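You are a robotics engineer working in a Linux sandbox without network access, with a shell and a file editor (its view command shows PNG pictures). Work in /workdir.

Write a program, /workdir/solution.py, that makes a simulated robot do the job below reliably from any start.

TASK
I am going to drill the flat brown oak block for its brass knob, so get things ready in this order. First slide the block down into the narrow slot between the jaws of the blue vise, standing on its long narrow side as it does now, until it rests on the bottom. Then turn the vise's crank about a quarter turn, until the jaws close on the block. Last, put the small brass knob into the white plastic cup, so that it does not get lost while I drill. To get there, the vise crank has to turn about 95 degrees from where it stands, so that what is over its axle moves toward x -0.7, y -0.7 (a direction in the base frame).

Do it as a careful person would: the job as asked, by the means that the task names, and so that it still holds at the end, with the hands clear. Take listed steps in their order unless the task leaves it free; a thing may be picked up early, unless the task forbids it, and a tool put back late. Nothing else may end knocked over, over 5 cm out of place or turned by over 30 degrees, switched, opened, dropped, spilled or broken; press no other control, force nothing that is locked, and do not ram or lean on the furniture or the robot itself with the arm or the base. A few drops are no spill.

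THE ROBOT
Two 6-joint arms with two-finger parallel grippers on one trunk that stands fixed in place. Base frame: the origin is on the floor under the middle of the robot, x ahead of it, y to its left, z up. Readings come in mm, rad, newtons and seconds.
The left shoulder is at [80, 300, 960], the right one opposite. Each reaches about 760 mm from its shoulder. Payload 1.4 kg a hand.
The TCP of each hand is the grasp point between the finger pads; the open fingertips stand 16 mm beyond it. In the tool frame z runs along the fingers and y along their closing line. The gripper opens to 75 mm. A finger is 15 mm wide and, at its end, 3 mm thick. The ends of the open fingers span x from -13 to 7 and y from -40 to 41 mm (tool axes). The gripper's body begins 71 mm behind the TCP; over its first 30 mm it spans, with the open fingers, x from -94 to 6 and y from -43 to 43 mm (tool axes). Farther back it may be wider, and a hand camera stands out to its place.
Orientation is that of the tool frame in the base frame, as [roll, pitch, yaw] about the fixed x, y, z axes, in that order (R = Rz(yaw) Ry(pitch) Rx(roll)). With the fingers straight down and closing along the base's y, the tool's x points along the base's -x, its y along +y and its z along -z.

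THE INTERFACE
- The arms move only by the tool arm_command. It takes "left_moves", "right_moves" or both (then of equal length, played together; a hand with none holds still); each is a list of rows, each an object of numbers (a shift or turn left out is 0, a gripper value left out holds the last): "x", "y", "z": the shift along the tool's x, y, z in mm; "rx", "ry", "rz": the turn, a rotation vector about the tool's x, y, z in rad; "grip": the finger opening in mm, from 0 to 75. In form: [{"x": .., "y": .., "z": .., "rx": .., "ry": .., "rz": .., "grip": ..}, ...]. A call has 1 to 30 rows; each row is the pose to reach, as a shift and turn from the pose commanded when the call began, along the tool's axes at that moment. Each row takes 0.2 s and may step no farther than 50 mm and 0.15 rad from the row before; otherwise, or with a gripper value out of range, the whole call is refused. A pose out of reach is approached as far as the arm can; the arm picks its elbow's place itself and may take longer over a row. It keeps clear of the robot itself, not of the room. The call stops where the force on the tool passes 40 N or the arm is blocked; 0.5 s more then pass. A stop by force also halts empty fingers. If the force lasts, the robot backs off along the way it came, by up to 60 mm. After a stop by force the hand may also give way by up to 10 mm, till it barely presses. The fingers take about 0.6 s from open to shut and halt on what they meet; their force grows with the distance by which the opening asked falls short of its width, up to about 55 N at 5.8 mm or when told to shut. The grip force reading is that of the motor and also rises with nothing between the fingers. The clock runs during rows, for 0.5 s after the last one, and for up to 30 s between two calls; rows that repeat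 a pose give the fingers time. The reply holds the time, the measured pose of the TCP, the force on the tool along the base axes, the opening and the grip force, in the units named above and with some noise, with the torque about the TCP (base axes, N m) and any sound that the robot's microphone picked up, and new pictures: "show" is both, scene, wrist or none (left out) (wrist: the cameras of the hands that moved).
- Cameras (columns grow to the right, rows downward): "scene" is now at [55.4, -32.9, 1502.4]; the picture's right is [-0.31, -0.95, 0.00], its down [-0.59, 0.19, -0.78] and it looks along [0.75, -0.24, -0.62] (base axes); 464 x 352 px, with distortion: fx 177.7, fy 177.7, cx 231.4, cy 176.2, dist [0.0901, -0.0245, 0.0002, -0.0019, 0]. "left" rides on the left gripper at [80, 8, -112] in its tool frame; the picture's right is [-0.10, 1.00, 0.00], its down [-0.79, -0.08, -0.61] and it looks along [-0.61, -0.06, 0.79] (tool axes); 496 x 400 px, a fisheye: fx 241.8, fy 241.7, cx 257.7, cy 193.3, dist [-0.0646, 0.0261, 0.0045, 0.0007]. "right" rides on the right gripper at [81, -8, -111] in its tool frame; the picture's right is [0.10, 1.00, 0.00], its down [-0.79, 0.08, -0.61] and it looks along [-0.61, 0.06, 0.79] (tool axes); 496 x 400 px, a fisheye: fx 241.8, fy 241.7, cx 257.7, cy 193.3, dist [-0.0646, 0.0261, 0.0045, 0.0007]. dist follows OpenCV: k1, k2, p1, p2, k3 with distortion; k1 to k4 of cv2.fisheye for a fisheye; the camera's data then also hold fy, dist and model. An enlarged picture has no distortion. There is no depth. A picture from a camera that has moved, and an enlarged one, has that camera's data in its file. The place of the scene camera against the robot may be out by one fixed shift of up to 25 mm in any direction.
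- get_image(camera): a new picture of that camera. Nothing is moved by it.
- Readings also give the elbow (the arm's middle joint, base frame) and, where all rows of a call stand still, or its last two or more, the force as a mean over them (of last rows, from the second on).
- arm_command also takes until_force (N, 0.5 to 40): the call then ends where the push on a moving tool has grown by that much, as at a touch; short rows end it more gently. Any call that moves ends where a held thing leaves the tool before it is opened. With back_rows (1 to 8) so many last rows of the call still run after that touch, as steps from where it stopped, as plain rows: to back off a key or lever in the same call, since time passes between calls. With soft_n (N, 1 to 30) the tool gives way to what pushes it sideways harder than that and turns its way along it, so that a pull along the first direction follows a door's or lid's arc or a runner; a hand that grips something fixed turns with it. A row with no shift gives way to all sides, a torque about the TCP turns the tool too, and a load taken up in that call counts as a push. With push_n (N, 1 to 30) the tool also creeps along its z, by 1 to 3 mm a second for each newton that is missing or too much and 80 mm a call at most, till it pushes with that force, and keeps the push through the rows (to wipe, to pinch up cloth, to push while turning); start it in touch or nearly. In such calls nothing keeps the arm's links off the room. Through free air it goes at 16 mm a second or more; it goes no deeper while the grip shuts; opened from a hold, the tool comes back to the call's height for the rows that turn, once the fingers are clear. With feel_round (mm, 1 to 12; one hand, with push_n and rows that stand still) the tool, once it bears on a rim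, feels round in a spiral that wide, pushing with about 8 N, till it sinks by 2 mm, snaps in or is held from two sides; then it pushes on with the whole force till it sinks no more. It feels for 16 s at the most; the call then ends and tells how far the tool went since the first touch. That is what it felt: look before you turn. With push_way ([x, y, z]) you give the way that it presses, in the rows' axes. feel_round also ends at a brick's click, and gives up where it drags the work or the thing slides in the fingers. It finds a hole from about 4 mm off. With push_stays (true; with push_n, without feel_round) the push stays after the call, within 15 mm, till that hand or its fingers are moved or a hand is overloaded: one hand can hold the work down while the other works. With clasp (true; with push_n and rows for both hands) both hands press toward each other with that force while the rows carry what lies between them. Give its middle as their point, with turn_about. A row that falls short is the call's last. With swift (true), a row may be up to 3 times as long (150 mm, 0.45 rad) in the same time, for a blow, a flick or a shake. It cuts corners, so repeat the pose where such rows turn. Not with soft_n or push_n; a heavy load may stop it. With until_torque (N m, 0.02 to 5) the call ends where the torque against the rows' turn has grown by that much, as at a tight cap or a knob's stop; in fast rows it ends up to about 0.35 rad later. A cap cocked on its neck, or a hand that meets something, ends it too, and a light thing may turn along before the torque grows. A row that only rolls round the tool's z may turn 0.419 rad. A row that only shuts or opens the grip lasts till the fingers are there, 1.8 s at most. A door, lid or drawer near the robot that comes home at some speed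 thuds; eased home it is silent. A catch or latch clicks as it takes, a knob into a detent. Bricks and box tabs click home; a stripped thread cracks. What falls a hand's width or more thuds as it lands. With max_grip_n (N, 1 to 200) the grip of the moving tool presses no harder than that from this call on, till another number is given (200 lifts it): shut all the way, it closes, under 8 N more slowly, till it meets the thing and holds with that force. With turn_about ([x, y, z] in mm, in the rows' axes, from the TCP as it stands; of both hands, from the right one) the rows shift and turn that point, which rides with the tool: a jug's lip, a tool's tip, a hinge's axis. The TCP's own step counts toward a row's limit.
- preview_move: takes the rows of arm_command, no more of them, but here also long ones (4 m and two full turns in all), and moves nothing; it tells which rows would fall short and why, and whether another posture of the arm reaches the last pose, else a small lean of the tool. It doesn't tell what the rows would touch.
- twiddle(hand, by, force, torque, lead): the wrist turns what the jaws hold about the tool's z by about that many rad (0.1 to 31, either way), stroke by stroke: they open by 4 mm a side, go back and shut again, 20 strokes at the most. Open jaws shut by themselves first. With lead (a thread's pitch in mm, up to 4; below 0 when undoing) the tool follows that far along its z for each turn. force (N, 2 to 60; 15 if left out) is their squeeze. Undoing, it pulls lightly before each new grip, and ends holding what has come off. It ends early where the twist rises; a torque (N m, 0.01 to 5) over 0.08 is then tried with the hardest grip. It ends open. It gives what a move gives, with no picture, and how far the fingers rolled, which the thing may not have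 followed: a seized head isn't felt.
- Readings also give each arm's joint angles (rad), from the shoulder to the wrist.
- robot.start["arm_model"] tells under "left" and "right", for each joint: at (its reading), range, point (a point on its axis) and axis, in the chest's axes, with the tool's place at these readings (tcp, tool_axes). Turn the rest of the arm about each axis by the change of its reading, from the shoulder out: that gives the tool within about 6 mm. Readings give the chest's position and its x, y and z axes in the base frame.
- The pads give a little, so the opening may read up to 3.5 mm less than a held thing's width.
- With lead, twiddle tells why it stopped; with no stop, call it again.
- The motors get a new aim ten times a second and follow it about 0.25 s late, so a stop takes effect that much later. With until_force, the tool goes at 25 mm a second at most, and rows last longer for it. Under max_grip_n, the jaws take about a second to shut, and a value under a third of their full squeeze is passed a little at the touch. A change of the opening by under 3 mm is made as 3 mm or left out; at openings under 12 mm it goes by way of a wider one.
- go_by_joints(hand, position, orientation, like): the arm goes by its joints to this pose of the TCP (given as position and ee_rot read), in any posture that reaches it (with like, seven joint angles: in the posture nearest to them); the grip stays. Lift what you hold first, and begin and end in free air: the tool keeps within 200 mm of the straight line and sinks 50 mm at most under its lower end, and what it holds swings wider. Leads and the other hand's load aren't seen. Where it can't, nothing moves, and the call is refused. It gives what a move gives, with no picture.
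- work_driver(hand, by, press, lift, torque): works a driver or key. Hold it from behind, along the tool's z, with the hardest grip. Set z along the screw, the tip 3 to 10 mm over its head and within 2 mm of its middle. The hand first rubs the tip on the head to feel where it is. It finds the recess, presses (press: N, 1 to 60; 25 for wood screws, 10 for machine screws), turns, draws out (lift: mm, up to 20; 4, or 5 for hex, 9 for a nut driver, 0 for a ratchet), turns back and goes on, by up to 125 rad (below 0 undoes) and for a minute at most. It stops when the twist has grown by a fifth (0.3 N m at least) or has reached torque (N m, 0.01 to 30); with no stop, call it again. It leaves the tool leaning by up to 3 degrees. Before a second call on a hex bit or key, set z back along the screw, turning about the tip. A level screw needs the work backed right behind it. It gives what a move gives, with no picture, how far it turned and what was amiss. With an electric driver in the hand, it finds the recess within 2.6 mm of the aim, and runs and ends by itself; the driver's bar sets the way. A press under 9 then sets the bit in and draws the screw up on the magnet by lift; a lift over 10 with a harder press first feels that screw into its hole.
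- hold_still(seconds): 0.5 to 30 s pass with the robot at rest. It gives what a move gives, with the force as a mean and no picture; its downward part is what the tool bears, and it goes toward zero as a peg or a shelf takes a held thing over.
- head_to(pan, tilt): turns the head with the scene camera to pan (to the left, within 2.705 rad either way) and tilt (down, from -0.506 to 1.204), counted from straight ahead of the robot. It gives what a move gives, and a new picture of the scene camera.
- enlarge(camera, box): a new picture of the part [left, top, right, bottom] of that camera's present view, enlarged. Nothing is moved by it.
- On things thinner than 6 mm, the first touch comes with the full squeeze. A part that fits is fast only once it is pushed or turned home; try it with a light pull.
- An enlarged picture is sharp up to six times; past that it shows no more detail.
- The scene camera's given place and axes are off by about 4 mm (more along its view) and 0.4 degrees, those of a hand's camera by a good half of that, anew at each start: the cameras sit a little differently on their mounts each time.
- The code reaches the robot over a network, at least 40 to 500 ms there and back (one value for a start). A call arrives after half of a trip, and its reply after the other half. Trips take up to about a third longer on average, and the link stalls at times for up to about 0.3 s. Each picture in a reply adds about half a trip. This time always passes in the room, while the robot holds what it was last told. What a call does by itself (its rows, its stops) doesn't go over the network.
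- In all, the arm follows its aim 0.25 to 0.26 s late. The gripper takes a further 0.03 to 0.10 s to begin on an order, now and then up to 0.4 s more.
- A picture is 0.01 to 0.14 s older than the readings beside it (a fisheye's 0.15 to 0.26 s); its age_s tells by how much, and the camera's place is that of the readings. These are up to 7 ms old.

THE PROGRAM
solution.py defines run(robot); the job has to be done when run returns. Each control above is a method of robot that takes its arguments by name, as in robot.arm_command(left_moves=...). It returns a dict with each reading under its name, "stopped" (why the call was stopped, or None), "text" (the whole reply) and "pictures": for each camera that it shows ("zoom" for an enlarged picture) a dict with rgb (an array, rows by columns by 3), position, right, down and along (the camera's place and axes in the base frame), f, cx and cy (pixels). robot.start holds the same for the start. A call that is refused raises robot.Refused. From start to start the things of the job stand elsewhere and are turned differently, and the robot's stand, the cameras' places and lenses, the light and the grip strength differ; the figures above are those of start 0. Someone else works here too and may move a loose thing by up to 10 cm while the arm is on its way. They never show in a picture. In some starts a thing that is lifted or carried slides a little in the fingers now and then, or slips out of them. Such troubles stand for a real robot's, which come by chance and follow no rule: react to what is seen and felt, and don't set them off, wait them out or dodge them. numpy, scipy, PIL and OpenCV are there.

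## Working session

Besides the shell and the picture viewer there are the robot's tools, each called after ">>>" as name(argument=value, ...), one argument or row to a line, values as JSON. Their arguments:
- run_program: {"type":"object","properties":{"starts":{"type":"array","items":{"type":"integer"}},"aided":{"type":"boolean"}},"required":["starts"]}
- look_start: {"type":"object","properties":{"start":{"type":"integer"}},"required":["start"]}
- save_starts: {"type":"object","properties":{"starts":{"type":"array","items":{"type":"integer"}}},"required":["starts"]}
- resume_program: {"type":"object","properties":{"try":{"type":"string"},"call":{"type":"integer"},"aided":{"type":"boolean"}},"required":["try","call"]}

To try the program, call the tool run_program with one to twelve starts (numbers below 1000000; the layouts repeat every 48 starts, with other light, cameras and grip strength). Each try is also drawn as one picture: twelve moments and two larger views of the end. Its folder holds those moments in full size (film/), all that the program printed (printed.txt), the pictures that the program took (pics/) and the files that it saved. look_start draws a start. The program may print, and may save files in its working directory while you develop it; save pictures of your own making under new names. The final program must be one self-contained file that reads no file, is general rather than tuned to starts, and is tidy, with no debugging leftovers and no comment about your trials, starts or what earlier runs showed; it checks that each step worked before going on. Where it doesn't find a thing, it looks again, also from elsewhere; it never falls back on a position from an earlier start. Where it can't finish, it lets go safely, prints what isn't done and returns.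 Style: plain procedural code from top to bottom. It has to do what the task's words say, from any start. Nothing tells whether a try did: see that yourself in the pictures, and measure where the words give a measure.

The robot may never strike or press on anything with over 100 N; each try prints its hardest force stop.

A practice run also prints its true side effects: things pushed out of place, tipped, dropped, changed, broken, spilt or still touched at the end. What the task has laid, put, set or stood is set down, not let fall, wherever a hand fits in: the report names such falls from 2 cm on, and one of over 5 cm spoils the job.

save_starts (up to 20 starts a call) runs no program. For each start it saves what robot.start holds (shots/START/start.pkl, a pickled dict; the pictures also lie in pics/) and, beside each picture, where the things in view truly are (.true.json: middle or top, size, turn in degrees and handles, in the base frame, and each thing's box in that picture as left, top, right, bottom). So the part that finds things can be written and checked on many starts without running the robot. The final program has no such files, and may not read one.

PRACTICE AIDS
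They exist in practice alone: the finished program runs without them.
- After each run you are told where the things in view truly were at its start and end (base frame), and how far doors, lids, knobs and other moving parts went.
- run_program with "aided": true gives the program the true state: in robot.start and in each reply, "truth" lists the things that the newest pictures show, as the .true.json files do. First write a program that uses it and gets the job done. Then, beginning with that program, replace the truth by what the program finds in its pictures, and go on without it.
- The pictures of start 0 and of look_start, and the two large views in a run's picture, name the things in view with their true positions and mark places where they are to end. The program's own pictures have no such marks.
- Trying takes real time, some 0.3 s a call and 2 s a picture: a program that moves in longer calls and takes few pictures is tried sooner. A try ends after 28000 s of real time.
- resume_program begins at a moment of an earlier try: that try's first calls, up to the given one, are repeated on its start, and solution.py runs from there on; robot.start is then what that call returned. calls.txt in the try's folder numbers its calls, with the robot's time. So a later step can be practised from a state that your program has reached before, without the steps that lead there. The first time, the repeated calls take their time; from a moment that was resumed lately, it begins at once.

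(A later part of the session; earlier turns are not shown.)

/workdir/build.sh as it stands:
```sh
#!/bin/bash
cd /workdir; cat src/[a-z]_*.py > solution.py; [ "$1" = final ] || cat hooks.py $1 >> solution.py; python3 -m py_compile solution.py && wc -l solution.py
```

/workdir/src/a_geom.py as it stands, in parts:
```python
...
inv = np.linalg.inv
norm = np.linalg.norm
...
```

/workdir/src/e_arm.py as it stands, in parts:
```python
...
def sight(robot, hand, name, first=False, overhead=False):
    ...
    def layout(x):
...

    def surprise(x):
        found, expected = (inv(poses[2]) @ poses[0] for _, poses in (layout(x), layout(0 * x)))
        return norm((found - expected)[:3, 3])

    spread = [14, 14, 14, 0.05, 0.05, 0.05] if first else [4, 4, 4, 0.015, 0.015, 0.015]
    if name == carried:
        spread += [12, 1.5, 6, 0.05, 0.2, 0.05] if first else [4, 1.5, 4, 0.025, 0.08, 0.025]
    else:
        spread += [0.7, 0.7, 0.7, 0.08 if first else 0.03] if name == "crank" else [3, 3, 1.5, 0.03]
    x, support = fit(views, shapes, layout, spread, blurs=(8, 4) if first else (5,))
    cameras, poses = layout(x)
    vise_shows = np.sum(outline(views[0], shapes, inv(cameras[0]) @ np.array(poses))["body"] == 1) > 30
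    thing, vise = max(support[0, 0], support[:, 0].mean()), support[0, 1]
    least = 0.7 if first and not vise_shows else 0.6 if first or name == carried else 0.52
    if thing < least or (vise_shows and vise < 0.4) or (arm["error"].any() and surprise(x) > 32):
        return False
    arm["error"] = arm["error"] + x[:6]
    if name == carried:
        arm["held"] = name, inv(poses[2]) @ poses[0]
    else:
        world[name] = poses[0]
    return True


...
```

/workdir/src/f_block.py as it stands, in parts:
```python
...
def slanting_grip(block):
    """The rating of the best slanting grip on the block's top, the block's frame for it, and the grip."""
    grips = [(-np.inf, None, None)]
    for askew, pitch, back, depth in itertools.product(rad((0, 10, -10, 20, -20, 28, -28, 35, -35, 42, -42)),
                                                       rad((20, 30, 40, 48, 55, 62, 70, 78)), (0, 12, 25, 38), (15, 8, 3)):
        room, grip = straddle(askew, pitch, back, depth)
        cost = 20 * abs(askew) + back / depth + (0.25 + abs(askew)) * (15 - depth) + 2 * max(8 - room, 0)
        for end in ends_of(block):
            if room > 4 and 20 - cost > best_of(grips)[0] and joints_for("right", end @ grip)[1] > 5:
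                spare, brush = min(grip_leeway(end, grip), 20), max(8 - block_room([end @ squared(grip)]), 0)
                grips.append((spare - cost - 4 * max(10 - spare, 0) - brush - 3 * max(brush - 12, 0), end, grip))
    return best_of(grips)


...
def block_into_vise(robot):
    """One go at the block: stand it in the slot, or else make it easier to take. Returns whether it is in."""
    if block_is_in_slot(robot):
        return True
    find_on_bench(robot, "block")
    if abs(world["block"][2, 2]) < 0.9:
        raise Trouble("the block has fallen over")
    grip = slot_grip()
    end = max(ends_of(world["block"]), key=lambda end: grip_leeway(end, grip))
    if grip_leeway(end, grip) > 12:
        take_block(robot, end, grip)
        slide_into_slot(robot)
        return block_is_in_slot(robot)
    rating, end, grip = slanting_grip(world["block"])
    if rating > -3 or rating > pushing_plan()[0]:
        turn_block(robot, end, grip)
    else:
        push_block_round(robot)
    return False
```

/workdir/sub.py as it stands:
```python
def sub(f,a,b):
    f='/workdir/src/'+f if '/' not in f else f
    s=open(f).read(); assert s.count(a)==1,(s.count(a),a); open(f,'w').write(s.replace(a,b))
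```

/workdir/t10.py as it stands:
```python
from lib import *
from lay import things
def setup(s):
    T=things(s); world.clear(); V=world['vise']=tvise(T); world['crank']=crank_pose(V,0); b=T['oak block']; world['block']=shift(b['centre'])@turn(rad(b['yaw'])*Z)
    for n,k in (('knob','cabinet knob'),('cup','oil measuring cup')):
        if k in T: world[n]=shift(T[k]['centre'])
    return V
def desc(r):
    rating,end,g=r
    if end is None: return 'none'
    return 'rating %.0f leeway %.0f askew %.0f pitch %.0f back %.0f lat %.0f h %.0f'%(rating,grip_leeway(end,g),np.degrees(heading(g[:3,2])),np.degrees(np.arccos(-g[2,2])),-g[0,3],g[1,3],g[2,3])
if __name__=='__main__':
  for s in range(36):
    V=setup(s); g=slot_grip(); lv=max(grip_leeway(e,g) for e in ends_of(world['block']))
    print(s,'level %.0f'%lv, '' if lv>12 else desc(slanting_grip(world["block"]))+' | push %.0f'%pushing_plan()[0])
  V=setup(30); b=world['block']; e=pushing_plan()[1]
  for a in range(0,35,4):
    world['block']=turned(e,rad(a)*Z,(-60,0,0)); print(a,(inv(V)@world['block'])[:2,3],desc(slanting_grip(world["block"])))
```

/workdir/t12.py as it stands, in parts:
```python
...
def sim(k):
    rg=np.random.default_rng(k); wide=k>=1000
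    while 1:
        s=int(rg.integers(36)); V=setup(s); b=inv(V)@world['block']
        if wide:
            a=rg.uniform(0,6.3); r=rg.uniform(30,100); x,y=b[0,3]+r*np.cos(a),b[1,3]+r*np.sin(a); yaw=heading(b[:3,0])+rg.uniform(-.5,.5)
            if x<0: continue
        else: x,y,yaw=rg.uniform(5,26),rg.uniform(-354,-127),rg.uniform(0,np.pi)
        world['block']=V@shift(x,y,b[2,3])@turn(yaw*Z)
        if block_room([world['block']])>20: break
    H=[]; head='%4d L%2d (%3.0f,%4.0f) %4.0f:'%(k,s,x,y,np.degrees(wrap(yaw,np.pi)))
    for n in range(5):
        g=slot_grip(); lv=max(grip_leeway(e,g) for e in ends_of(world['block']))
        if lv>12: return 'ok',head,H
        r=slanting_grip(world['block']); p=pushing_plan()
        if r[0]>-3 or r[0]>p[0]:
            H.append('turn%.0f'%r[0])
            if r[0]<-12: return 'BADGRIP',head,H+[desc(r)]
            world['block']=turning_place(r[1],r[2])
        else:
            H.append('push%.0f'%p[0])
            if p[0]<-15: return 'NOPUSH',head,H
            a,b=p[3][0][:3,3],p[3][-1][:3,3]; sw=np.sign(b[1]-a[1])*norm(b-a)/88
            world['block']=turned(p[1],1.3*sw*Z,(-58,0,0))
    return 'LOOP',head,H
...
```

```bash
cd /workdir && python3 - <<'E'
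from sub import sub
sub('f_block.py','4 * max(10 - spare, 0)','4 * max(9 - spare, 0)')
sub('f_block.py','if rating > -3 or rating','if rating > -8 or rating')
E
sed -i 's/r\[0\]>-3 or/r[0]>-8 or/; s/r\[0\]<-12/r[0]<-20/' t12.py; grep -h -E "sight (block|knob|cup).* S(1[5-9]|[2-9][0-9]) " runs/049_*/log.txt | sed 's/  */ /g; s/\[ /[/g; s/ err \[[^]]*\] \[[^]]*\]//; s/ d \[[^]]*\]//' | cut -c1-150;  grep -h NOSIGHT runs/049_*/log.txt | sed 's/  */ /g; s/\[ /[/g; s/ err \[[^]]*\] \[[^]]*\]//; s/ d \[[^]]*\]//' | cut -c1-150
```

```text
 18.6 c18 sight block sup 0.99 0.82 S26 [6.6 -135.1 -39.5] yaw -3.3 tilt 0.0 | true [7.1 -133.4 -41. ] yaw -3 tilt 0 
 22.5 c18 sight block sup 0.94 0.91 S24 [18.8 -142.2 -39.8] yaw 43.7 tilt 0.0 | true [20. -142.1 -41. ] yaw 44 tilt 0 
 21.7 c19 sight block sup 0.97 0.93 S23 [23.2 -130.3 -40.2] yaw 64.3 tilt 0.0 | true [23.5 -130. -41. ] yaw 64 tilt 0 
 34.0 c37 sight block sup 0.95 0.85 0.55 0.91 S22 [50.6 -130.8 -22.2] yaw -69.6 tilt 2.5 | true [50.4 -131.5 -22. ] yaw -69 tilt 1 
 17.7 c18 sight block sup 0.92 0.73 S28 [25.3 -225.5 -40.5] yaw 27.1 tilt 0.0 | true [23.3 -224. -41. ] yaw 28 tilt 0 
 55.0 c46 sight block sup 0.95 0.85 S15 [27.6 -219.1 -40.3] yaw -44.0 tilt 0.0 | true [26.9 -219.1 -41. ] yaw -44 tilt 0 
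148.1 c118 sight knob sup 0.98 0.89 S18 [49.5 -378.4 -64.6] | true [48.1 -377.5 -65. ] 
 18.9 c18 sight block sup 0.99 0.67 S17 [14. -143.3 -40.5] yaw 22.4 tilt 0.0 | true [14.8 -141.1 -41. ] yaw 23 tilt 0 
 16.7 c21 sight block sup 0.97 0.90 S34 [2.8 -143.7 -38.4] yaw -1.2 tilt 0.0 | true [5.7 -141.3 -41. ] yaw 0 tilt 0 
 47.2 c47 sight block sup 0.94 0.88 S18 [18.6 -344. -40.7] yaw -45.3 tilt 0.0 | true [18.4 -342.1 -41. ] yaw -45 tilt 0 
168.2 c152 sight knob sup 0.98 0.77 S30 [184. -210.5 -67. ] | true [181. -212. -64.] 
195.2 c177 sight knob sup 0.97 0.80 S31 [186.1 -224. -67.3] | true [183.8 -226.1 -64. ] 
 58.5 c50 sight block sup 0.96 0.87 S18 [27.4 -136.8 -39.9] yaw -44.5 tilt 0.0 | true [28.3 -135.6 -41. ] yaw -45 tilt 0 
167.2 c139 sight knob sup 0.97 0.92 S15 [24.8 -322.3 -64.8] | true [25.5 -320.9 -65. ] 
199.5 c146 NOSIGHT crank sup 0.52 0.90 S20 angle 85.0 true 81.4 jaw 0.9 
 34.0 c35 NOSIGHT block sup 0.44 0.85 0.00 0.91 S5 [28.6 -139.7 -21.7] yaw -70.0 tilt 0.7 | true [49.7 -130.7 -22. ] yaw -69 tilt 1 
150.4 c122 NOSIGHT crank sup 0.59 0.82 S11 angle 85.2 true 85.5 jaw 0.8 
175.7 c138 NOSIGHT knob sup 0.00 0.87 S1 [93.2 -404.8 -65.1] | true [188.8 -407. -65. ] 
175.7 c139 NOSIGHT knob sup 0.00 0.91 S7 [93.2 -404.8 -65.1] | true [188.8 -407. -65. ] 
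```

```bash
cd /workdir && python3 - <<'E'
from sub import sub
sub('e_arm.py','''    least = 0.7 if first and not vise_shows else 0.6 if first or name == carried else 0.52
    if thing < least or (vise_shows and vise < 0.4) or (arm["error"].any() and surprise(x) > 32):
        return False
''','''    least = 0.7 if first and not vise_shows else 0.6 if name == carried or (first and name != "crank") else 0.52
    if thing < least or (vise_shows and vise < 0.4):
        return False
    if name != carried and arm["error"].any() and norm((in_hand(x) - in_hand(0 * x))[:3, 3]) > 30:
        return False
''')
sub('e_arm.py','''    def surprise(x):
        found, expected = (inv(poses[2]) @ poses[0] for _, poses in (layout(x), layout(0 * x)))
        return norm((found - expected)[:3, 3])
''','''    def in_hand(x):
        thing, _, pose, *_ = layout(x)[1]
        return inv(pose) @ thing
''')
sub('e_arm.py','''arm["held"] = name, inv(poses[2]) @ poses[0]''','''arm["held"] = name, in_hand(x)''')
E
./build.sh
```

```text
1516 solution.py
```

>>> run_program(
  starts=[107,118,155,96,97,98,100,101],
  aided=true,
)

```text
start 107: the program ran to its end; ended at 242 s after 169 calls; force stops 0; side effects: none; picture: runs/051_start107/film.png
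truly, at the start (base frame, mm): oak block middle [645.0, -181.0, 917.0], turned -91.0 degrees; vise jaws top [731.0, -66.0, 958.0], turned -135.0 degrees; vise crank middle [625.0, 40.0, 960.0], turned to 0.0 degrees (shut 0.0, open 360.0); cabinet knob middle [432.0, -385.0, 893.0], turned 35.0 degrees; oil measuring cup middle [560.0, -372.0, 930.0], turned -31.0 degrees; drive sprocket middle [472.0, -489.0, 886.0], turned 45.0 degrees; drive sprocket middle [373.0, -588.0, 886.0], turned 45.0 degrees; rag cabinet top drawer middle [631.0, -419.0, 713.0], slid to -0.0 (shut 0.0, open 392.0); valve cover middle [522.0, -680.0, 902.0], turned 45.0 degrees; vise jaw middle [700.0, -35.0, 968.0], slid to 0.0 (shut 0.0, open 42.0)
truly, at the end (base frame, mm): oak block middle [737.0, -67.0, 995.0], turned -134.0 degrees; vise crank middle [604.0, 18.0, 927.0], turned to 95.4 degrees (shut 0.0, open 360.0); cabinet knob middle [552.0, -386.0, 897.0], turned 43.0 degrees; oil measuring cup middle [564.0, -375.0, 930.0], turned -30.0 degrees; drive sprocket middle [373.0, -588.0, 886.0], turned 45.0 degrees; drive sprocket middle [472.0, -489.0, 886.0], turned 45.0 degrees; valve cover middle [522.0, -680.0, 902.0], turned 45.0 degrees
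truly, parts that move: vise crank turns from 0 (shut) to 360 (open) degrees: 0 at the start, 0 to 95.4 on the way, 95.4 at the end; rag cabinet top drawer slides from 0 (shut) to 392 (open) mm: -0 at the start, -0 to -0 on the way, -0 at the end; vise jaw slides from 0 (shut) to 42 (open) mm: 0 at the start, 0 to 1.2 on the way, 1.1 at the end; rag cabinet second drawer slides from 0 (shut) to 392 (open) mm: 0 at the start, 0 to 0 on the way, 0 at the end; spray bottle trigger turns from 0 (shut) to 20 (open) degrees: -0 at the start, -0 to -0 on the way, -0 at the end
Done.
t 241 calls 169 177.8 c124 STOP row 4 (left hand): the arm was blocked (hand on something o

start 118: the program ran to its end; ended at 89 s after 83 calls; force stops 0; side effects: none; picture: runs/051_start118/film.png
truly, at the start (base frame, mm): oak block middle [596.0, -139.0, 917.0], turned 45.0 degrees; vise jaws top [696.0, -31.0, 958.0], turned -135.0 degrees; vise crank middle [589.0, 75.0, 960.0], turned to 0.0 degrees (shut 0.0, open 360.0); cabinet knob middle [521.0, -316.0, 893.0], turned -102.0 degrees; oil measuring cup middle [616.0, -244.0, 930.0], turned 95.0 degrees; drive sprocket middle [462.0, -429.0, 886.0], turned 45.0 degrees; drive sprocket middle [363.0, -528.0, 886.0], turned 45.0 degrees; rag cabinet top drawer middle [596.0, -384.0, 713.0], slid to -0.0 (shut 0.0, open 392.0); valve cover middle [511.0, -620.0, 902.0], turned 45.0 degrees; vise jaw middle [664.0, 0.0, 968.0], slid to 0.0 (shut 0.0, open 42.0)
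truly, at the end (base frame, mm): oak block middle [534.0, -185.0, 895.0], turned -31.0 degrees; vise crank middle [589.0, 75.0, 960.0], turned to 0.0 degrees (shut 0.0, open 360.0); cabinet knob middle [521.0, -316.0, 893.0], turned -102.0 degrees; oil measuring cup middle [676.0, -201.0, 930.0], turned 96.0 degrees; drive sprocket middle [363.0, -528.0, 886.0], turned 45.0 degrees; drive sprocket middle [462.0, -429.0, 886.0], turned 45.0 degrees; valve cover middle [511.0, -620.0, 902.0], turned 45.0 degrees; washer heat dial middle [-37.0, -784.0, 800.0], turned to -0.0 degrees (shut 0.0, open 80.0)
truly, parts that move: vise crank turns from 0 (shut) to 360 (open) degrees: 0 at the start, 0 to 0 on the way, 0 at the end; rag cabinet top drawer slides from 0 (shut) to 392 (open) mm: -0 at the start, -0 to -0 on the way, -0 at the end; vise jaw slides from 0 (shut) to 42 (open) mm: 0 at the start, 0 to 0 on the way, 0 at the end; washer heat dial turns from 0 (shut) to 80 (open) degrees: -0 at the start, -0 to -0 on the way, -0 at the end
 68.6 c58 SLIP block 2.1 s after grip [  18.  -137.5   24. ] yaw -46.5 tilt 3.6 | true [  -5.7 -223.3  -63. ] yaw -76 tilt 90
Trouble: the block has slipped out of the fingers
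Trouble: the block has fallen over
Trouble: the block has fallen over
Trouble: the block has fallen over
Trouble: the block has fallen over
Trouble: the block has fallen over
Trouble: the block has fallen over
Trouble: the block has fallen over
Not done: the block is not in the vise, the crank is not turned, the knob is not in the cup.
t 80 calls 83  68.6 c58 STOP row 4 (right hand): the held thing left the tool; the comman

start 155: the program ran to its end; ended at 200 s after 164 calls; force stops 0; side effects: none; picture: runs/051_start155/film.png
truly, at the start (base frame, mm): oak block middle [645.0, -181.0, 917.0], turned -91.0 degrees; vise jaws top [731.0, -66.0, 958.0], turned -135.0 degrees; vise crank middle [625.0, 40.0, 960.0], turned to 0.0 degrees (shut 0.0, open 360.0); cabinet knob middle [432.0, -385.0, 893.0], turned 35.0 degrees; oil measuring cup middle [560.0, -372.0, 930.0], turned -31.0 degrees; drive sprocket middle [472.0, -489.0, 886.0], turned 45.0 degrees; drive sprocket middle [373.0, -588.0, 886.0], turned 45.0 degrees; rag cabinet top drawer middle [631.0, -419.0, 713.0], slid to -0.0 (shut 0.0, open 392.0); valve cover middle [522.0, -680.0, 902.0], turned 45.0 degrees; vise jaw middle [700.0, -35.0, 968.0], slid to 0.0 (shut 0.0, open 42.0)
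truly, at the end (base frame, mm): oak block middle [736.0, -68.0, 995.0], turned -134.0 degrees; vise crank middle [605.0, 18.0, 927.0], turned to 95.3 degrees (shut 0.0, open 360.0); cabinet knob middle [577.0, -380.0, 897.0], turned 96.0 degrees; oil measuring cup middle [562.0, -373.0, 930.0], turned -31.0 degrees; drive sprocket middle [373.0, -588.0, 886.0], turned 45.0 degrees; drive sprocket middle [472.0, -489.0, 886.0], turned 45.0 degrees; valve cover middle [522.0, -680.0, 902.0], turned 45.0 degrees
truly, parts that move: vise crank turns from 0 (shut) to 360 (open) degrees: 0 at the start, 0 to 95.3 on the way, 95.3 at the end; rag cabinet top drawer slides from 0 (shut) to 392 (open) mm: -0 at the start, -0 to -0 on the way, -0 at the end; vise jaw slides from 0 (shut) to 42 (open) mm: 0 at the start, 0 to 1.2 on the way, 1.2 at the end; rag cabinet second drawer slides from 0 (shut) to 392 (open) mm: 0 at the start, 0 to 0 on the way, 0 at the end; spray bottle trigger turns from 0 (shut) to 20 (open) degrees: -0 at the start, -0 to -0 on the way, -0 at the end
Done.
t 200 calls 164

start 96: the program ran to its end; ended at 185 s after 153 calls; force stops 0; side effects: none; picture: runs/051_start96/film.png
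truly, at the start (base frame, mm): oak block middle [625.0, -195.0, 917.0], turned -123.0 degrees; vise jaws top [731.0, -66.0, 958.0], turned -135.0 degrees; vise crank middle [625.0, 40.0, 960.0], turned to 0.0 degrees (shut 0.0, open 360.0); cabinet knob middle [595.0, -343.0, 893.0], turned 73.0 degrees; oil measuring cup middle [728.0, -378.0, 930.0], turned 27.0 degrees; drive sprocket middle [508.0, -454.0, 886.0], turned 45.0 degrees; drive sprocket middle [409.0, -553.0, 886.0], turned 45.0 degrees; rag cabinet top drawer middle [631.0, -419.0, 713.0], slid to -0.0 (shut 0.0, open 392.0); valve cover middle [557.0, -645.0, 902.0], turned 45.0 degrees; vise jaw middle [700.0, -35.0, 968.0], slid to 0.0 (shut 0.0, open 42.0)
truly, at the end (base frame, mm): oak block middle [736.0, -69.0, 995.0], turned -134.0 degrees; vise crank middle [605.0, 18.0, 927.0], turned to 96.4 degrees (shut 0.0, open 360.0); cabinet knob middle [746.0, -375.0, 897.0], turned 71.0 degrees; oil measuring cup middle [734.0, -379.0, 930.0], turned 25.0 degrees; drive sprocket middle [409.0, -553.0, 886.0], turned 45.0 degrees; drive sprocket middle [508.0, -454.0, 886.0], turned 45.0 degrees; valve cover middle [557.0, -645.0, 902.0], turned 45.0 degrees; washer heat dial middle [-1.0, -819.0, 800.0], turned to -0.0 degrees (shut 0.0, open 80.0)
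truly, parts that move: vise crank turns from 0 (shut) to 360 (open) degrees: 0 at the start, 0 to 96.4 on the way, 96.4 at the end; rag cabinet top drawer slides from 0 (shut) to 392 (open) mm: -0 at the start, -0 to -0 on the way, -0 at the end; vise jaw slides from 0 (shut) to 42 (open) mm: 0 at the start, 0 to 1.2 on the way, 1.2 at the end; washer heat dial turns from 0 (shut) to 80 (open) degrees: -0 at the start, -0 to -0 on the way, -0 at the end; spray bottle trigger turns from 0 (shut) to 20 (open) degrees: -0 at the start, -0 to -0 on the way, -0 at the end; rag cabinet second drawer slides from 0 (shut) to 392 (open) mm: 0 at the start, 0 to 0 on the way, 0 at the end; hand cleaner pump slides from 0 (shut) to 15 (open) mm: -0 at the start, -0 to -0 on the way, -0 at the end
Done.
t 184 calls 153 126.4 c108 STOP row 4 (left hand): the arm was blocked (hand on something o

start 97: the program ran to its end; ended at 259 s after 198 calls; force stops 0; side effects: none; picture: runs/051_start97/film.png
truly, at the start (base frame, mm): oak block middle [638.0, -119.0, 917.0], turned -111.0 degrees; vise jaws top [731.0, 4.0, 958.0], turned -135.0 degrees; vise crank middle [625.0, 111.0, 960.0], turned to 0.0 degrees (shut 0.0, open 360.0); cabinet knob middle [552.0, -279.0, 893.0], turned -167.0 degrees; oil measuring cup middle [699.0, -315.0, 930.0], turned -113.0 degrees; drive sprocket middle [490.0, -401.0, 886.0], turned 45.0 degrees; drive sprocket middle [391.0, -500.0, 886.0], turned 45.0 degrees; rag cabinet top drawer middle [631.0, -349.0, 713.0], slid to -0.0 (shut 0.0, open 392.0); valve cover middle [540.0, -592.0, 902.0], turned 45.0 degrees; vise jaw middle [700.0, 36.0, 968.0], slid to 0.0 (shut 0.0, open 42.0)
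truly, at the end (base frame, mm): oak block middle [736.0, 1.0, 995.0], turned -135.0 degrees; vise crank middle [605.0, 89.0, 926.0], turned to 97.2 degrees (shut 0.0, open 360.0); cabinet knob middle [715.0, -315.0, 897.0], turned -159.0 degrees; oil measuring cup middle [703.0, -316.0, 930.0], turned -113.0 degrees; drive sprocket middle [391.0, -500.0, 886.0], turned 45.0 degrees; drive sprocket middle [490.0, -401.0, 886.0], turned 45.0 degrees; valve cover middle [540.0, -592.0, 902.0], turned 45.0 degrees; washer heat dial middle [-1.0, -748.0, 800.0], turned to -0.0 degrees (shut 0.0, open 80.0)
truly, parts that move: vise crank turns from 0 (shut) to 360 (open) degrees: 0 at the start, 0 to 97.3 on the way, 97.2 at the end; rag cabinet top drawer slides from 0 (shut) to 392 (open) mm: -0 at the start, -0 to -0 on the way, -0 at the end; vise jaw slides from 0 (shut) to 42 (open) mm: 0 at the start, 0 to 1.2 on the way, 1.2 at the end; washer heat dial turns from 0 (shut) to 80 (open) degrees: -0 at the start, -0 to -0 on the way, -0 at the end; spray bottle trigger turns from 0 (shut) to 20 (open) degrees: -0 at the start, -0 to -0 on the way, -0 at the end; rag cabinet second drawer slides from 0 (shut) to 392 (open) mm: 0 at the start, 0 to 0 on the way, 0 at the end
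190.7 c146 SLIP knob 1.9 s after grip [  70.5 -332.4  -31. ] | true [  82.  -339.8  -65. ]
Trouble: the knob has slipped out of the fingers
Trouble: the knob is not where it was
Done.
t 257 calls 198 190.7 c146 STOP row 5 (right hand): the held thing left the tool; the comma

start 98: the program ran to its end; ended at 237 s after 155 calls; force stops 0; side effects: none; picture: runs/051_start98/film.png
truly, at the start (base frame, mm): oak block middle [562.0, -251.0, 917.0], turned 38.0 degrees; vise jaws top [731.0, -66.0, 958.0], turned -135.0 degrees; vise crank middle [625.0, 40.0, 960.0], turned to 0.0 degrees (shut 0.0, open 360.0); cabinet knob middle [477.0, -343.0, 893.0], turned -15.0 degrees; oil measuring cup middle [716.0, -291.0, 930.0], turned -177.0 degrees; drive sprocket middle [457.0, -504.0, 886.0], turned 45.0 degrees; drive sprocket middle [359.0, -603.0, 886.0], turned 45.0 degrees; rag cabinet top drawer middle [631.0, -419.0, 713.0], slid to -0.0 (shut 0.0, open 392.0); valve cover middle [507.0, -695.0, 902.0], turned 45.0 degrees; vise jaw middle [700.0, -35.0, 968.0], slid to 0.0 (shut 0.0, open 42.0)
truly, at the end (base frame, mm): oak block middle [736.0, -66.0, 995.0], turned 46.0 degrees; vise crank middle [605.0, 18.0, 926.0], turned to 97.8 degrees (shut 0.0, open 360.0); cabinet knob middle [729.0, -290.0, 897.0], turned -17.0 degrees; oil measuring cup middle [718.0, -292.0, 930.0], turned -177.0 degrees; drive sprocket middle [359.0, -603.0, 886.0], turned 45.0 degrees; drive sprocket middle [457.0, -504.0, 886.0], turned 45.0 degrees; valve cover middle [507.0, -695.0, 902.0], turned 45.0 degrees
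truly, parts that move: vise crank turns from 0 (shut) to 360 (open) degrees: 0 at the start, -0.2 to 97.9 on the way, 97.8 at the end; rag cabinet top drawer slides from 0 (shut) to 392 (open) mm: -0 at the start, -0 to -0 on the way, -0 at the end; vise jaw slides from 0 (shut) to 42 (open) mm: 0 at the start, 0 to 1.3 on the way, 1.3 at the end; rag cabinet second drawer slides from 0 (shut) to 392 (open) mm: 0 at the start, 0 to 0 on the way, 0 at the end; spray bottle trigger turns from 0 (shut) to 20 (open) degrees: -0 at the start, -0 to -0 on the way, -0 at the end; hand cleaner pump slides from 0 (shut) to 15 (open) mm: -0 at the start, -0 to -0 on the way, -0 at the end
Done.
t 234 calls 155

start 100: the program ran to its end; ended at 207 s after 178 calls; force stops 0; side effects: none; picture: runs/051_start100/film.png
truly, at the start (base frame, mm): oak block middle [590.0, 99.0, 917.0], turned 167.0 degrees; vise jaws top [564.0, 270.0, 958.0], turned -90.0 degrees; vise crank middle [413.0, 270.0, 960.0], turned to 0.0 degrees (shut 0.0, open 360.0); cabinet knob middle [678.0, -190.0, 893.0], turned -132.0 degrees; oil measuring cup middle [662.0, -76.0, 930.0], turned -163.0 degrees; vise jaw middle [519.0, 270.0, 968.0], slid to 0.0 (shut 0.0, open 42.0); drive sprocket middle [680.0, -326.0, 886.0], turned 90.0 degrees; drive sprocket middle [680.0, -466.0, 886.0], turned 90.0 degrees
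truly, at the end (base frame, mm): oak block middle [564.0, 268.0, 995.0], turned -94.0 degrees; vise crank middle [415.0, 240.0, 925.0], turned to 98.8 degrees (shut 0.0, open 360.0); cabinet knob middle [672.0, -77.0, 898.0], turned -51.0 degrees; oil measuring cup middle [666.0, -74.0, 930.0], turned -163.0 degrees; vise jaw middle [521.0, 270.0, 968.0], slid to 1.4 (shut 0.0, open 42.0)
truly, parts that move: vise crank turns from 0 (shut) to 360 (open) degrees: 0 at the start, -0.3 to 98.8 on the way, 98.8 at the end; vise jaw slides from 0 (shut) to 42 (open) mm: 0 at the start, 0 to 1.4 on the way, 1.4 at the end; rag cabinet top drawer slides from 0 (shut) to 392 (open) mm: -0 at the start, -0 to -0 on the way, -0 at the end; spray bottle trigger turns from 0 (shut) to 20 (open) degrees: -0 at the start, -0 to -0 on the way, -0 at the end; rag cabinet second drawer slides from 0 (shut) to 392 (open) mm: 0 at the start, 0 to 0 on the way, 0 at the end
Done.
t 206 calls 178

start 101: the program ran to its end; ended at 273 s after 163 calls; force stops 0; side effects: none; picture: runs/051_start101/film.png
truly, at the start (base frame, mm): oak block middle [580.0, -168.0, 917.0], turned 46.0 degrees; vise jaws top [696.0, -31.0, 958.0], turned -135.0 degrees; vise crank middle [589.0, 75.0, 960.0], turned to 0.0 degrees (shut 0.0, open 360.0); cabinet knob middle [549.0, -362.0, 893.0], turned 45.0 degrees; oil measuring cup middle [703.0, -273.0, 930.0], turned 90.0 degrees; drive sprocket middle [461.0, -430.0, 886.0], turned 45.0 degrees; drive sprocket middle [362.0, -529.0, 886.0], turned 45.0 degrees; rag cabinet top drawer middle [596.0, -384.0, 713.0], slid to -0.0 (shut 0.0, open 392.0); valve cover middle [511.0, -621.0, 902.0], turned 45.0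 degrees; vise jaw middle [664.0, 0.0, 968.0], slid to 0.0 (shut 0.0, open 42.0)
truly, at the end (base frame, mm): oak block middle [700.0, -31.0, 995.0], turned 46.0 degrees; vise crank middle [569.0, 54.0, 926.0], turned to 97.9 degrees (shut 0.0, open 360.0); cabinet knob middle [715.0, -273.0, 897.0], turned 41.0 degrees; oil measuring cup middle [706.0, -273.0, 930.0], turned 90.0 degrees; drive sprocket middle [362.0, -529.0, 886.0], turned 45.0 degrees; drive sprocket middle [461.0, -430.0, 886.0], turned 45.0 degrees; valve cover middle [511.0, -621.0, 902.0], turned 45.0 degrees; washer heat dial middle [-37.0, -784.0, 800.0], turned to -0.0 degrees (shut 0.0, open 80.0)
truly, parts that move: vise crank turns from 0 (shut) to 360 (open) degrees: 0 at the start, -0.1 to 97.9 on the way, 97.9 at the end; rag cabinet top drawer slides from 0 (shut) to 392 (open) mm: -0 at the start, -0 to -0 on the way, -0 at the end; vise jaw slides from 0 (shut) to 42 (open) mm: 0 at the start, 0 to 1.2 on the way, 1.2 at the end; washer heat dial turns from 0 (shut) to 80 (open) degrees: -0 at the start, -0 to -0 on the way, -0 at the end; spray bottle trigger turns from 0 (shut) to 20 (open) degrees: -0 at the start, -0 to -0 on the way, -0 at the end; rag cabinet second drawer slides from 0 (shut) to 392 (open) mm: 0 at the start, 0 to 0 on the way, 0 at the end; hand cleaner pump slides from 0 (shut) to 15 (open) mm: -0 at the start, -0 to -0 on the way, -0 at the end
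Trouble: the knob is not where it was
Done.
t 270 calls 163 174.4 c107 STOP row 4 (left hand): the arm was blocked (hand on something o
```

```bash
cd /workdir; ls; ls runs | tail -12; wc -l src/*.py; cat build.sh; cat hooks.py
```

```text
__pycache__
build.sh
dev.py
dev2.py
e1.py
e10.py
e11.py
e12.py
e13.py
e14.py
e2.py
e20.py
e21.py
e22.py
e23.py
e24.py
e25.py
e26.py
e3.py
e4.py
e5.py
e6.py
e7.py
e8.py
e9.py
hooks.py
kin.py
lay.py
lg.sh
lib.py
m.png
mont.py
pics
r2.py
runs
shots
solution.py
src
src_v1
st.sh
start0
sub.py
sumrun.sh
t1.py
t10.py
t11.py
t12.py
t13.py
t14.py
t15.py
t16.py
t17.py
t18.py
t19.py
t2.py
t3.py
t4.py
t5.py
t6.py
t7.py
t8.py
t9.py
tab.py
vfit.pkl
vfit.py
vfit2.pkl
vfit2.py
vfit3.pkl
vfit3.py
vfit4.pkl
vfit4.py
vfit5.pkl
vfit5.py
vis.py
vm.py
049_start82
049_start83
049_start99
050_start0
051_start100
051_start101
051_start107
051_start118
051_start155
051_start96
051_start97
051_start98
   69 src/a_geom.py
   59 src/b_shapes.py
  207 src/c_vision.py
  147 src/d_scene.py
  375 src/e_arm.py
  278 src/f_block.py
  113 src/g_crank.py
  102 src/h_knob.py
   73 src/z_run.py
 1423 total
#!/bin/bash
cd /workdir; cat src/[a-z]_*.py > solution.py; [ "$1" = final ] || cat hooks.py $1 >> solution.py; python3 -m py_compile solution.py && wc -l solution.py

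# ---- DEV HOOKS
import time as _time, traceback as _tb
np.set_printoptions(suppress=True,precision=1,linewidth=200)
TR={}; NOW=[0]; NC=[0]; LAST={}
class Spy:
    def __init__(s,r): s.r=r; s.start=r.start; s.Refused=r.Refused; s.take(r.start)
    def take(s,x):
        t=x.get('truth')
        if t:
            for y in (t.get('things',t) if isinstance(t,dict) else t): TR[y['name']]=dict(y,t=x.get('t',NOW[0]))
        NOW[0]=x.get('t',NOW[0])
        if 'out of reach' in x.get('text',''): P('OOR',[l for l in x['text'].split('\n') if 'out of reach' in l][0][:5]+x['text'].split('as far as the arm can:')[1].split('\n')[0][-110:])
        if x.get('stopped'): P('STOP',x['stopped'][:110])
        return x
    def __getattr__(s,k):
        def f(**a): NC[0]+=1; return s.take(getattr(s.r,k)(**a))
        return f
LOG=[]
def P(*a):
    LOG.append('%5.1f c%d '%(NOW[0],NC[0])+' '.join(str(x) for x in a)); open('log.txt','a').write(LOG[-1]+'\n')
def tv():
    t=TR['vise jaws']; v=np.array(t['top'],float)
    for c in [(731.3,-66.4),(731.3,4.3),(695.9,-31.1),(766.6,39.6)]:
        if norm(v[:2]-c)<2: v[:2]=c
    return shift(v)@turn(rad(t['yaw']+90)*Z)
KEY={'block':'oak block','knob':'cabinet knob','cup':'oil measuring cup'}
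def belief(name):
    h=arms['right']['held']; p=held_pose() if h and h[0]==name else world.get(name)
    if p is None: return '-'
    q=inv(world['vise'])@p
    if name=='crank': return 'angle %.1f'%np.degrees(turn_of(q)[0])+(' true %s jaw %s'%(TR['vise crank']['now'],TR.get('vise jaw',{}).get('now')) if 'vise crank' in TR else '')
    s='%s'%q[:3,3]+(' yaw %.1f tilt %.1f'%(np.degrees(wrap(heading(q[:3,0])-np.pi/2,np.pi)),np.degrees(np.arccos(min(1,abs(q[2,2]))))) if name=='block' else '')
    t=TR.get(KEY[name])
    if t and 'vise jaws' in TR:
        s+=' | true %s'%apply(inv(tv()),t['centre'])+(' yaw %.0f tilt %.0f'%(np.degrees(wrap(rad(t['yaw'])-heading(tv()[:3,1]),np.pi)),t.get('tilt',0)) if name=='block' else '')+(' old' if NOW[0]-t['t']>1.5 else '')
    return s
def draw(v,shapes,poses,cam):
    im=np.asarray(v['rgb'])[:,:,::-1].copy(); m=outline(v,shapes,inv(cam)@np.array(poses),5)
    if len(m['body']):
        o,g=edge_offsets(v,m,2.5)
        for u,k in zip(m['pixel'],g&(abs(o)<2)): cv2.circle(im,(int(round(u[0]*4)),int(round(u[1]*4))),4,(0,255,0) if k else (0,0,255),-1,cv2.LINE_AA,2)
    return im
_fit=fit
def fit(views,shapes,layout,*a,**k):
    x,s=_fit(views,shapes,layout,*a,**k); LAST.update(lay0=layout(0*x),views=views,shapes=shapes,lay=layout(x),x=x,s=s); return x,s
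def snap(tag):
    for i,(v,c) in enumerate(zip(LAST['views'],LAST['lay'][0])): cv2.imwrite('o%03d_%s%d.png'%(NC[0],tag,i),draw(v,LAST['shapes'],LAST['lay'][1],c))
def hook(name,after=None,before=None):
    if name not in globals(): return
    g=globals()[name]
    def f(*a,**k):
        if before: before(*a,**k)
        try: r=g(*a,**k)
        except Trouble as e:
            if not getattr(e,'told',0): P('TROUBLE in',name,str(e)[:80]); e.told=1
            raise
        if after: after(r,*a,**k)
        return r
    globals()[name]=f
def _sight(r,robot,hand,name,*a,**k):
    e=arms[hand]['error']; P('sight' if r else 'NOSIGHT',name,'sup',' '.join('%.2f'%x for x in LAST['s'][:,:2].ravel()),'d',LAST['x'][:3],'S%.0f'%norm((inv(LAST['lay'][1][2])@LAST['lay'][1][0]-inv(LAST['lay0'][1][2])@LAST['lay0'][1][0])[:3,3]),'err',e[:3],np.degrees(e[3:]),belief(name),'KNOB '+belief('knob') if name=='cup' else ''); snap(name)
def _move(r,robot,hand,goal,**k):
    m=tool_pose(hand); P('  move',apply(inv(world['vise']),goal[:3,3]).round(),'miss',inv(world['vise'])[:3,:3]@(m-goal)[:3,3],'%.1f'%np.degrees(norm(turn_of(inv(m)@goal))),'lag',(1000*arms[hand]['lag']).round(),'F',arms[hand]['force'].round())
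hook('sight',_sight); hook('move',_move)
_send=send
def send(robot,hand,commands,**k):
    q0=arms[hand]['q']; lag=arms[hand]['lag']; _send(robot,hand,commands,**k)
    open('fol.txt','a').write(' '.join('%.4f'%x for x in np.r_[NC[0],SIDE[hand],len(commands),bool(arms[hand]['held']),q0,commands[-1],arms[hand]['q'],arms[hand]['way'],lag])+'\n')
hook('search_bench',lambda r,robot,name,*a,**k:P('find',name,r,belief(name)))
hook('block_is_in_slot',lambda r,robot:P('inslot',r,'%.2f'%LAST['s'][0,0],belief('block')))
hook('push_block_round',None,lambda robot:P('PUSH'))
hook('set_grip',lambda r,robot,hand,o,**k:P('grip',o,'->',r))
hook('travel',lambda r,robot,hand,q:P('travel',hand,(1000*(q-arms[hand]['q'])).round()))
hook('turning_place',lambda r,e,g:P('plan askew %.0f pitch %.0f back %.0f to'%(np.degrees(heading(g[:3,2])),np.degrees(np.arccos(-g[2,2])),-g[0,3]),(inv(world['vise'])@r)[:3,3]))
hook('look_at_crank',lambda r,robot:P('crank',belief('crank')))
hook('wind',lambda r,robot,goal:P('wound read %.1f'%np.degrees(hand_angle()),belief('crank')))
hook('take_knob')
GT=[0]
def _g(r,robot,name,*a): GT[0]=NOW[0]
hook('grasp',_g)
def _fg(hand):
    if arms[hand]['opening']<33 and not(arms[hand]['opening']>31):
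        n=arms[hand]['held'][0]; P('SLIP',n,'%.1f s after grip'%(NOW[0]-GT[0]),belief(n)); print(LOG[-1][:130])
hook('forget_held',None,_fg)
hook('let_go',lambda r,*a,**k:P('released'))
for _n in ('take_block','slide_into_slot','block_into_vise','survey','turn_crank','knob_into_cup','turn_block','lower_into_cup','clear_hands'): hook(_n)
_run=run
def run(robot):
    robot=Spy(robot)
    try: _run(robot)
    except Exception: P(_tb.format_exc()[-900:]); print('CRASH',LOG[-1][-150:].replace('\n',' '))
    P('end'); print('t %.0f calls %d'%(NOW[0],NC[0]),'; '.join(l.replace('stopped in ','').replace('the force on the tool passed its limit at','')[:75] for l in LOG if 'STOP' in l)[:300])
```

```bash
cd /workdir; cat src/a_geom.py src/b_shapes.py
```

```text
"""Stand the oak block in the vise, turn the crank, put the brass knob into the cup.

Lengths are in mm and angles in rad. A pose is a 4 x 4 matrix.
"""
import itertools

import cv2
import numpy as np
from scipy.ndimage import gaussian_filter1d
from scipy.optimize import least_squares
from scipy.spatial import ConvexHull
from scipy.spatial.transform import Rotation

X, Y, Z = np.eye(3)
inv = np.linalg.inv
norm = np.linalg.norm
rad = np.radians


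class Trouble(Exception):
    """A step did not go as planned."""


# ---------------------------------------------------------------- geometry

def shift(x, y=0.0, z=0.0):
    pose = np.eye(4)
    pose[:3, 3] = x if np.ndim(x) else (x, y, z)
    return pose


def turn(vector):
    pose = np.eye(4)
    pose[:3, :3] = cv2.Rodrigues(np.array(vector, float))[0]
    return pose


def turn_of(pose):
    return Rotation.from_matrix(pose[:3, :3]).as_rotvec()


def apply(pose, points):
    return np.asarray(points, float) @ pose[:3, :3].T + pose[:3, 3]


def turned(pose, vector, point=(0, 0, 0)):
    """The pose turned about one of its own points, by a turn that is given in the outer axes."""
    pivot = apply(pose, point)
    return shift(pivot) @ turn(vector) @ shift(-pivot) @ pose


def heading(vector):
    return np.arctan2(vector[1], vector[0])


def wrap(angle, period=2 * np.pi):
    return (angle + period / 2) % period - period / 2


def between(start, end, share):
    pose = turn(share * turn_of(end @ inv(start))) @ start
    pose[:3, 3] = start[:3, 3] + share * (end[:3, 3] - start[:3, 3])
    return pose


def tool(yaw, pitch):
    """Fingers that close level and lean from straight down by pitch toward the heading yaw."""
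    return turn(yaw * Z) @ turn((np.pi - pitch) * Y)


# ---------------------------------------------------------------- shapes

BLUE, OAK, BRASS, WHITE, BLACK, PLAIN, COVER = range(7)


def solid(look, corners):
    """A convex piece of a shape. PLAIN has no colour of its own; COVER only hides what is behind it."""
    planes = ConvexHull(corners).equations
    return look, np.array(corners, float), planes[np.unique(planes.round(4), axis=0, return_index=True)[1]]


def box(look, low, high, radius=0.0, rounded=True):
    bulge = np.array([d for d in itertools.product((0, 1, 2), repeat=3) if max(d) == 2], float) if rounded else np.eye(3)
    bulge *= radius / norm(bulge, axis=1)[:, None]
    middle, half = np.add(high, low) / 2, np.subtract(high, low) / 2 - radius
    signs = itertools.product((-1, 1), repeat=3)
    return solid(look, np.unique(np.vstack([middle + sign * (half + bulge) for sign in signs]), axis=0))


def rod(look, rings, pose=np.eye(4)):
    """A round piece about the z axis of pose, from pairs of height and radius."""
    angles = np.linspace(0, 2 * np.pi, 28, endpoint=False)
    return solid(look, apply(pose, [(r * np.cos(a), r * np.sin(a), z) for z, r in rings for a in angles]))


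def covering(shape):
    return [(COVER, corners, planes) for _, corners, planes in shape]


def hand_shape(opening):
    shape = [box(COVER, (-96, -75, -170), (12, 75, -55))]
    for side in (-1, 1):
        inner = opening / 2 - 2
        shape.append(solid(COVER, [(x, side * (inner + y), z) for z, top, thick in ((19, -16, 8), (-57, -97, 30))
                                   for x in (top, 10) for y in (0, thick)]))
    return shape


# The vise's frame: origin in the middle of the slot's floor, x along the spindle away from the crank, z up.
AXLE = shift(0, 0, -28)
CRANK_RADIUS = 75
BENCH_IN_VISE = -78
BENCH_EDGE = -28
JAW_TOP = 62
VISE = [box(BLUE, (-60.5, -54.7, 7), (-27, 54.7, 61.5), 8), box(BLUE, (27, -54.7, 7), (60.5, 54.7, 61.5), 8),
        box(BLUE, (-68.4, -29.7, -57.6), (-26.5, 29.7, 12), 10), box(BLUE, (27, -34.2, -75), (132.5, 34.2, 21), 9),
        box(BLUE, (2, -71, -78), (155, 71, -67), 4, rounded=False),
        box(PLAIN, (-27, -54.7, 34), (-21, 54.7, 61.3)), box(PLAIN, (21, -54.7, 34), (27, 54.7, 61.3)),
        box(PLAIN, (60, -29, 22), (133, 29, 28)), box(PLAIN, (-40, -19, -45), (30, 19, 0)),
        rod(PLAIN, [(-172, 10.8), (-68, 10.8)], AXLE @ turn(np.pi / 2 * Y))]
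CRANK = [rod(BLACK, [(-223, 10.6), (-160, 10.6)], shift(0, 0, CRANK_RADIUS) @ turn(np.pi / 2 * Y)),
         rod(PLAIN, [(0, 6), (68, 6)], shift(-163.5))]
BLOCK_HALF = np.array([50, 15, 37.5])
BLOCK = [box(OAK, -BLOCK_HALF, BLOCK_HALF, 1.8, rounded=False)]
KNOB = [rod(BRASS, [(-13.5, 14.3), (-10, 15.7), (-4.2, 15.7), (1.5, 6.5)]), rod(BRASS, [(1.5, 6.5), (7.5, 6.5)]),
        rod(BRASS, [(7.5, 6.5), (12.5, 9.8), (13.5, 9.8)])]
CUP = [rod(WHITE, [(-50, 36), (50, 42.2)])]
```

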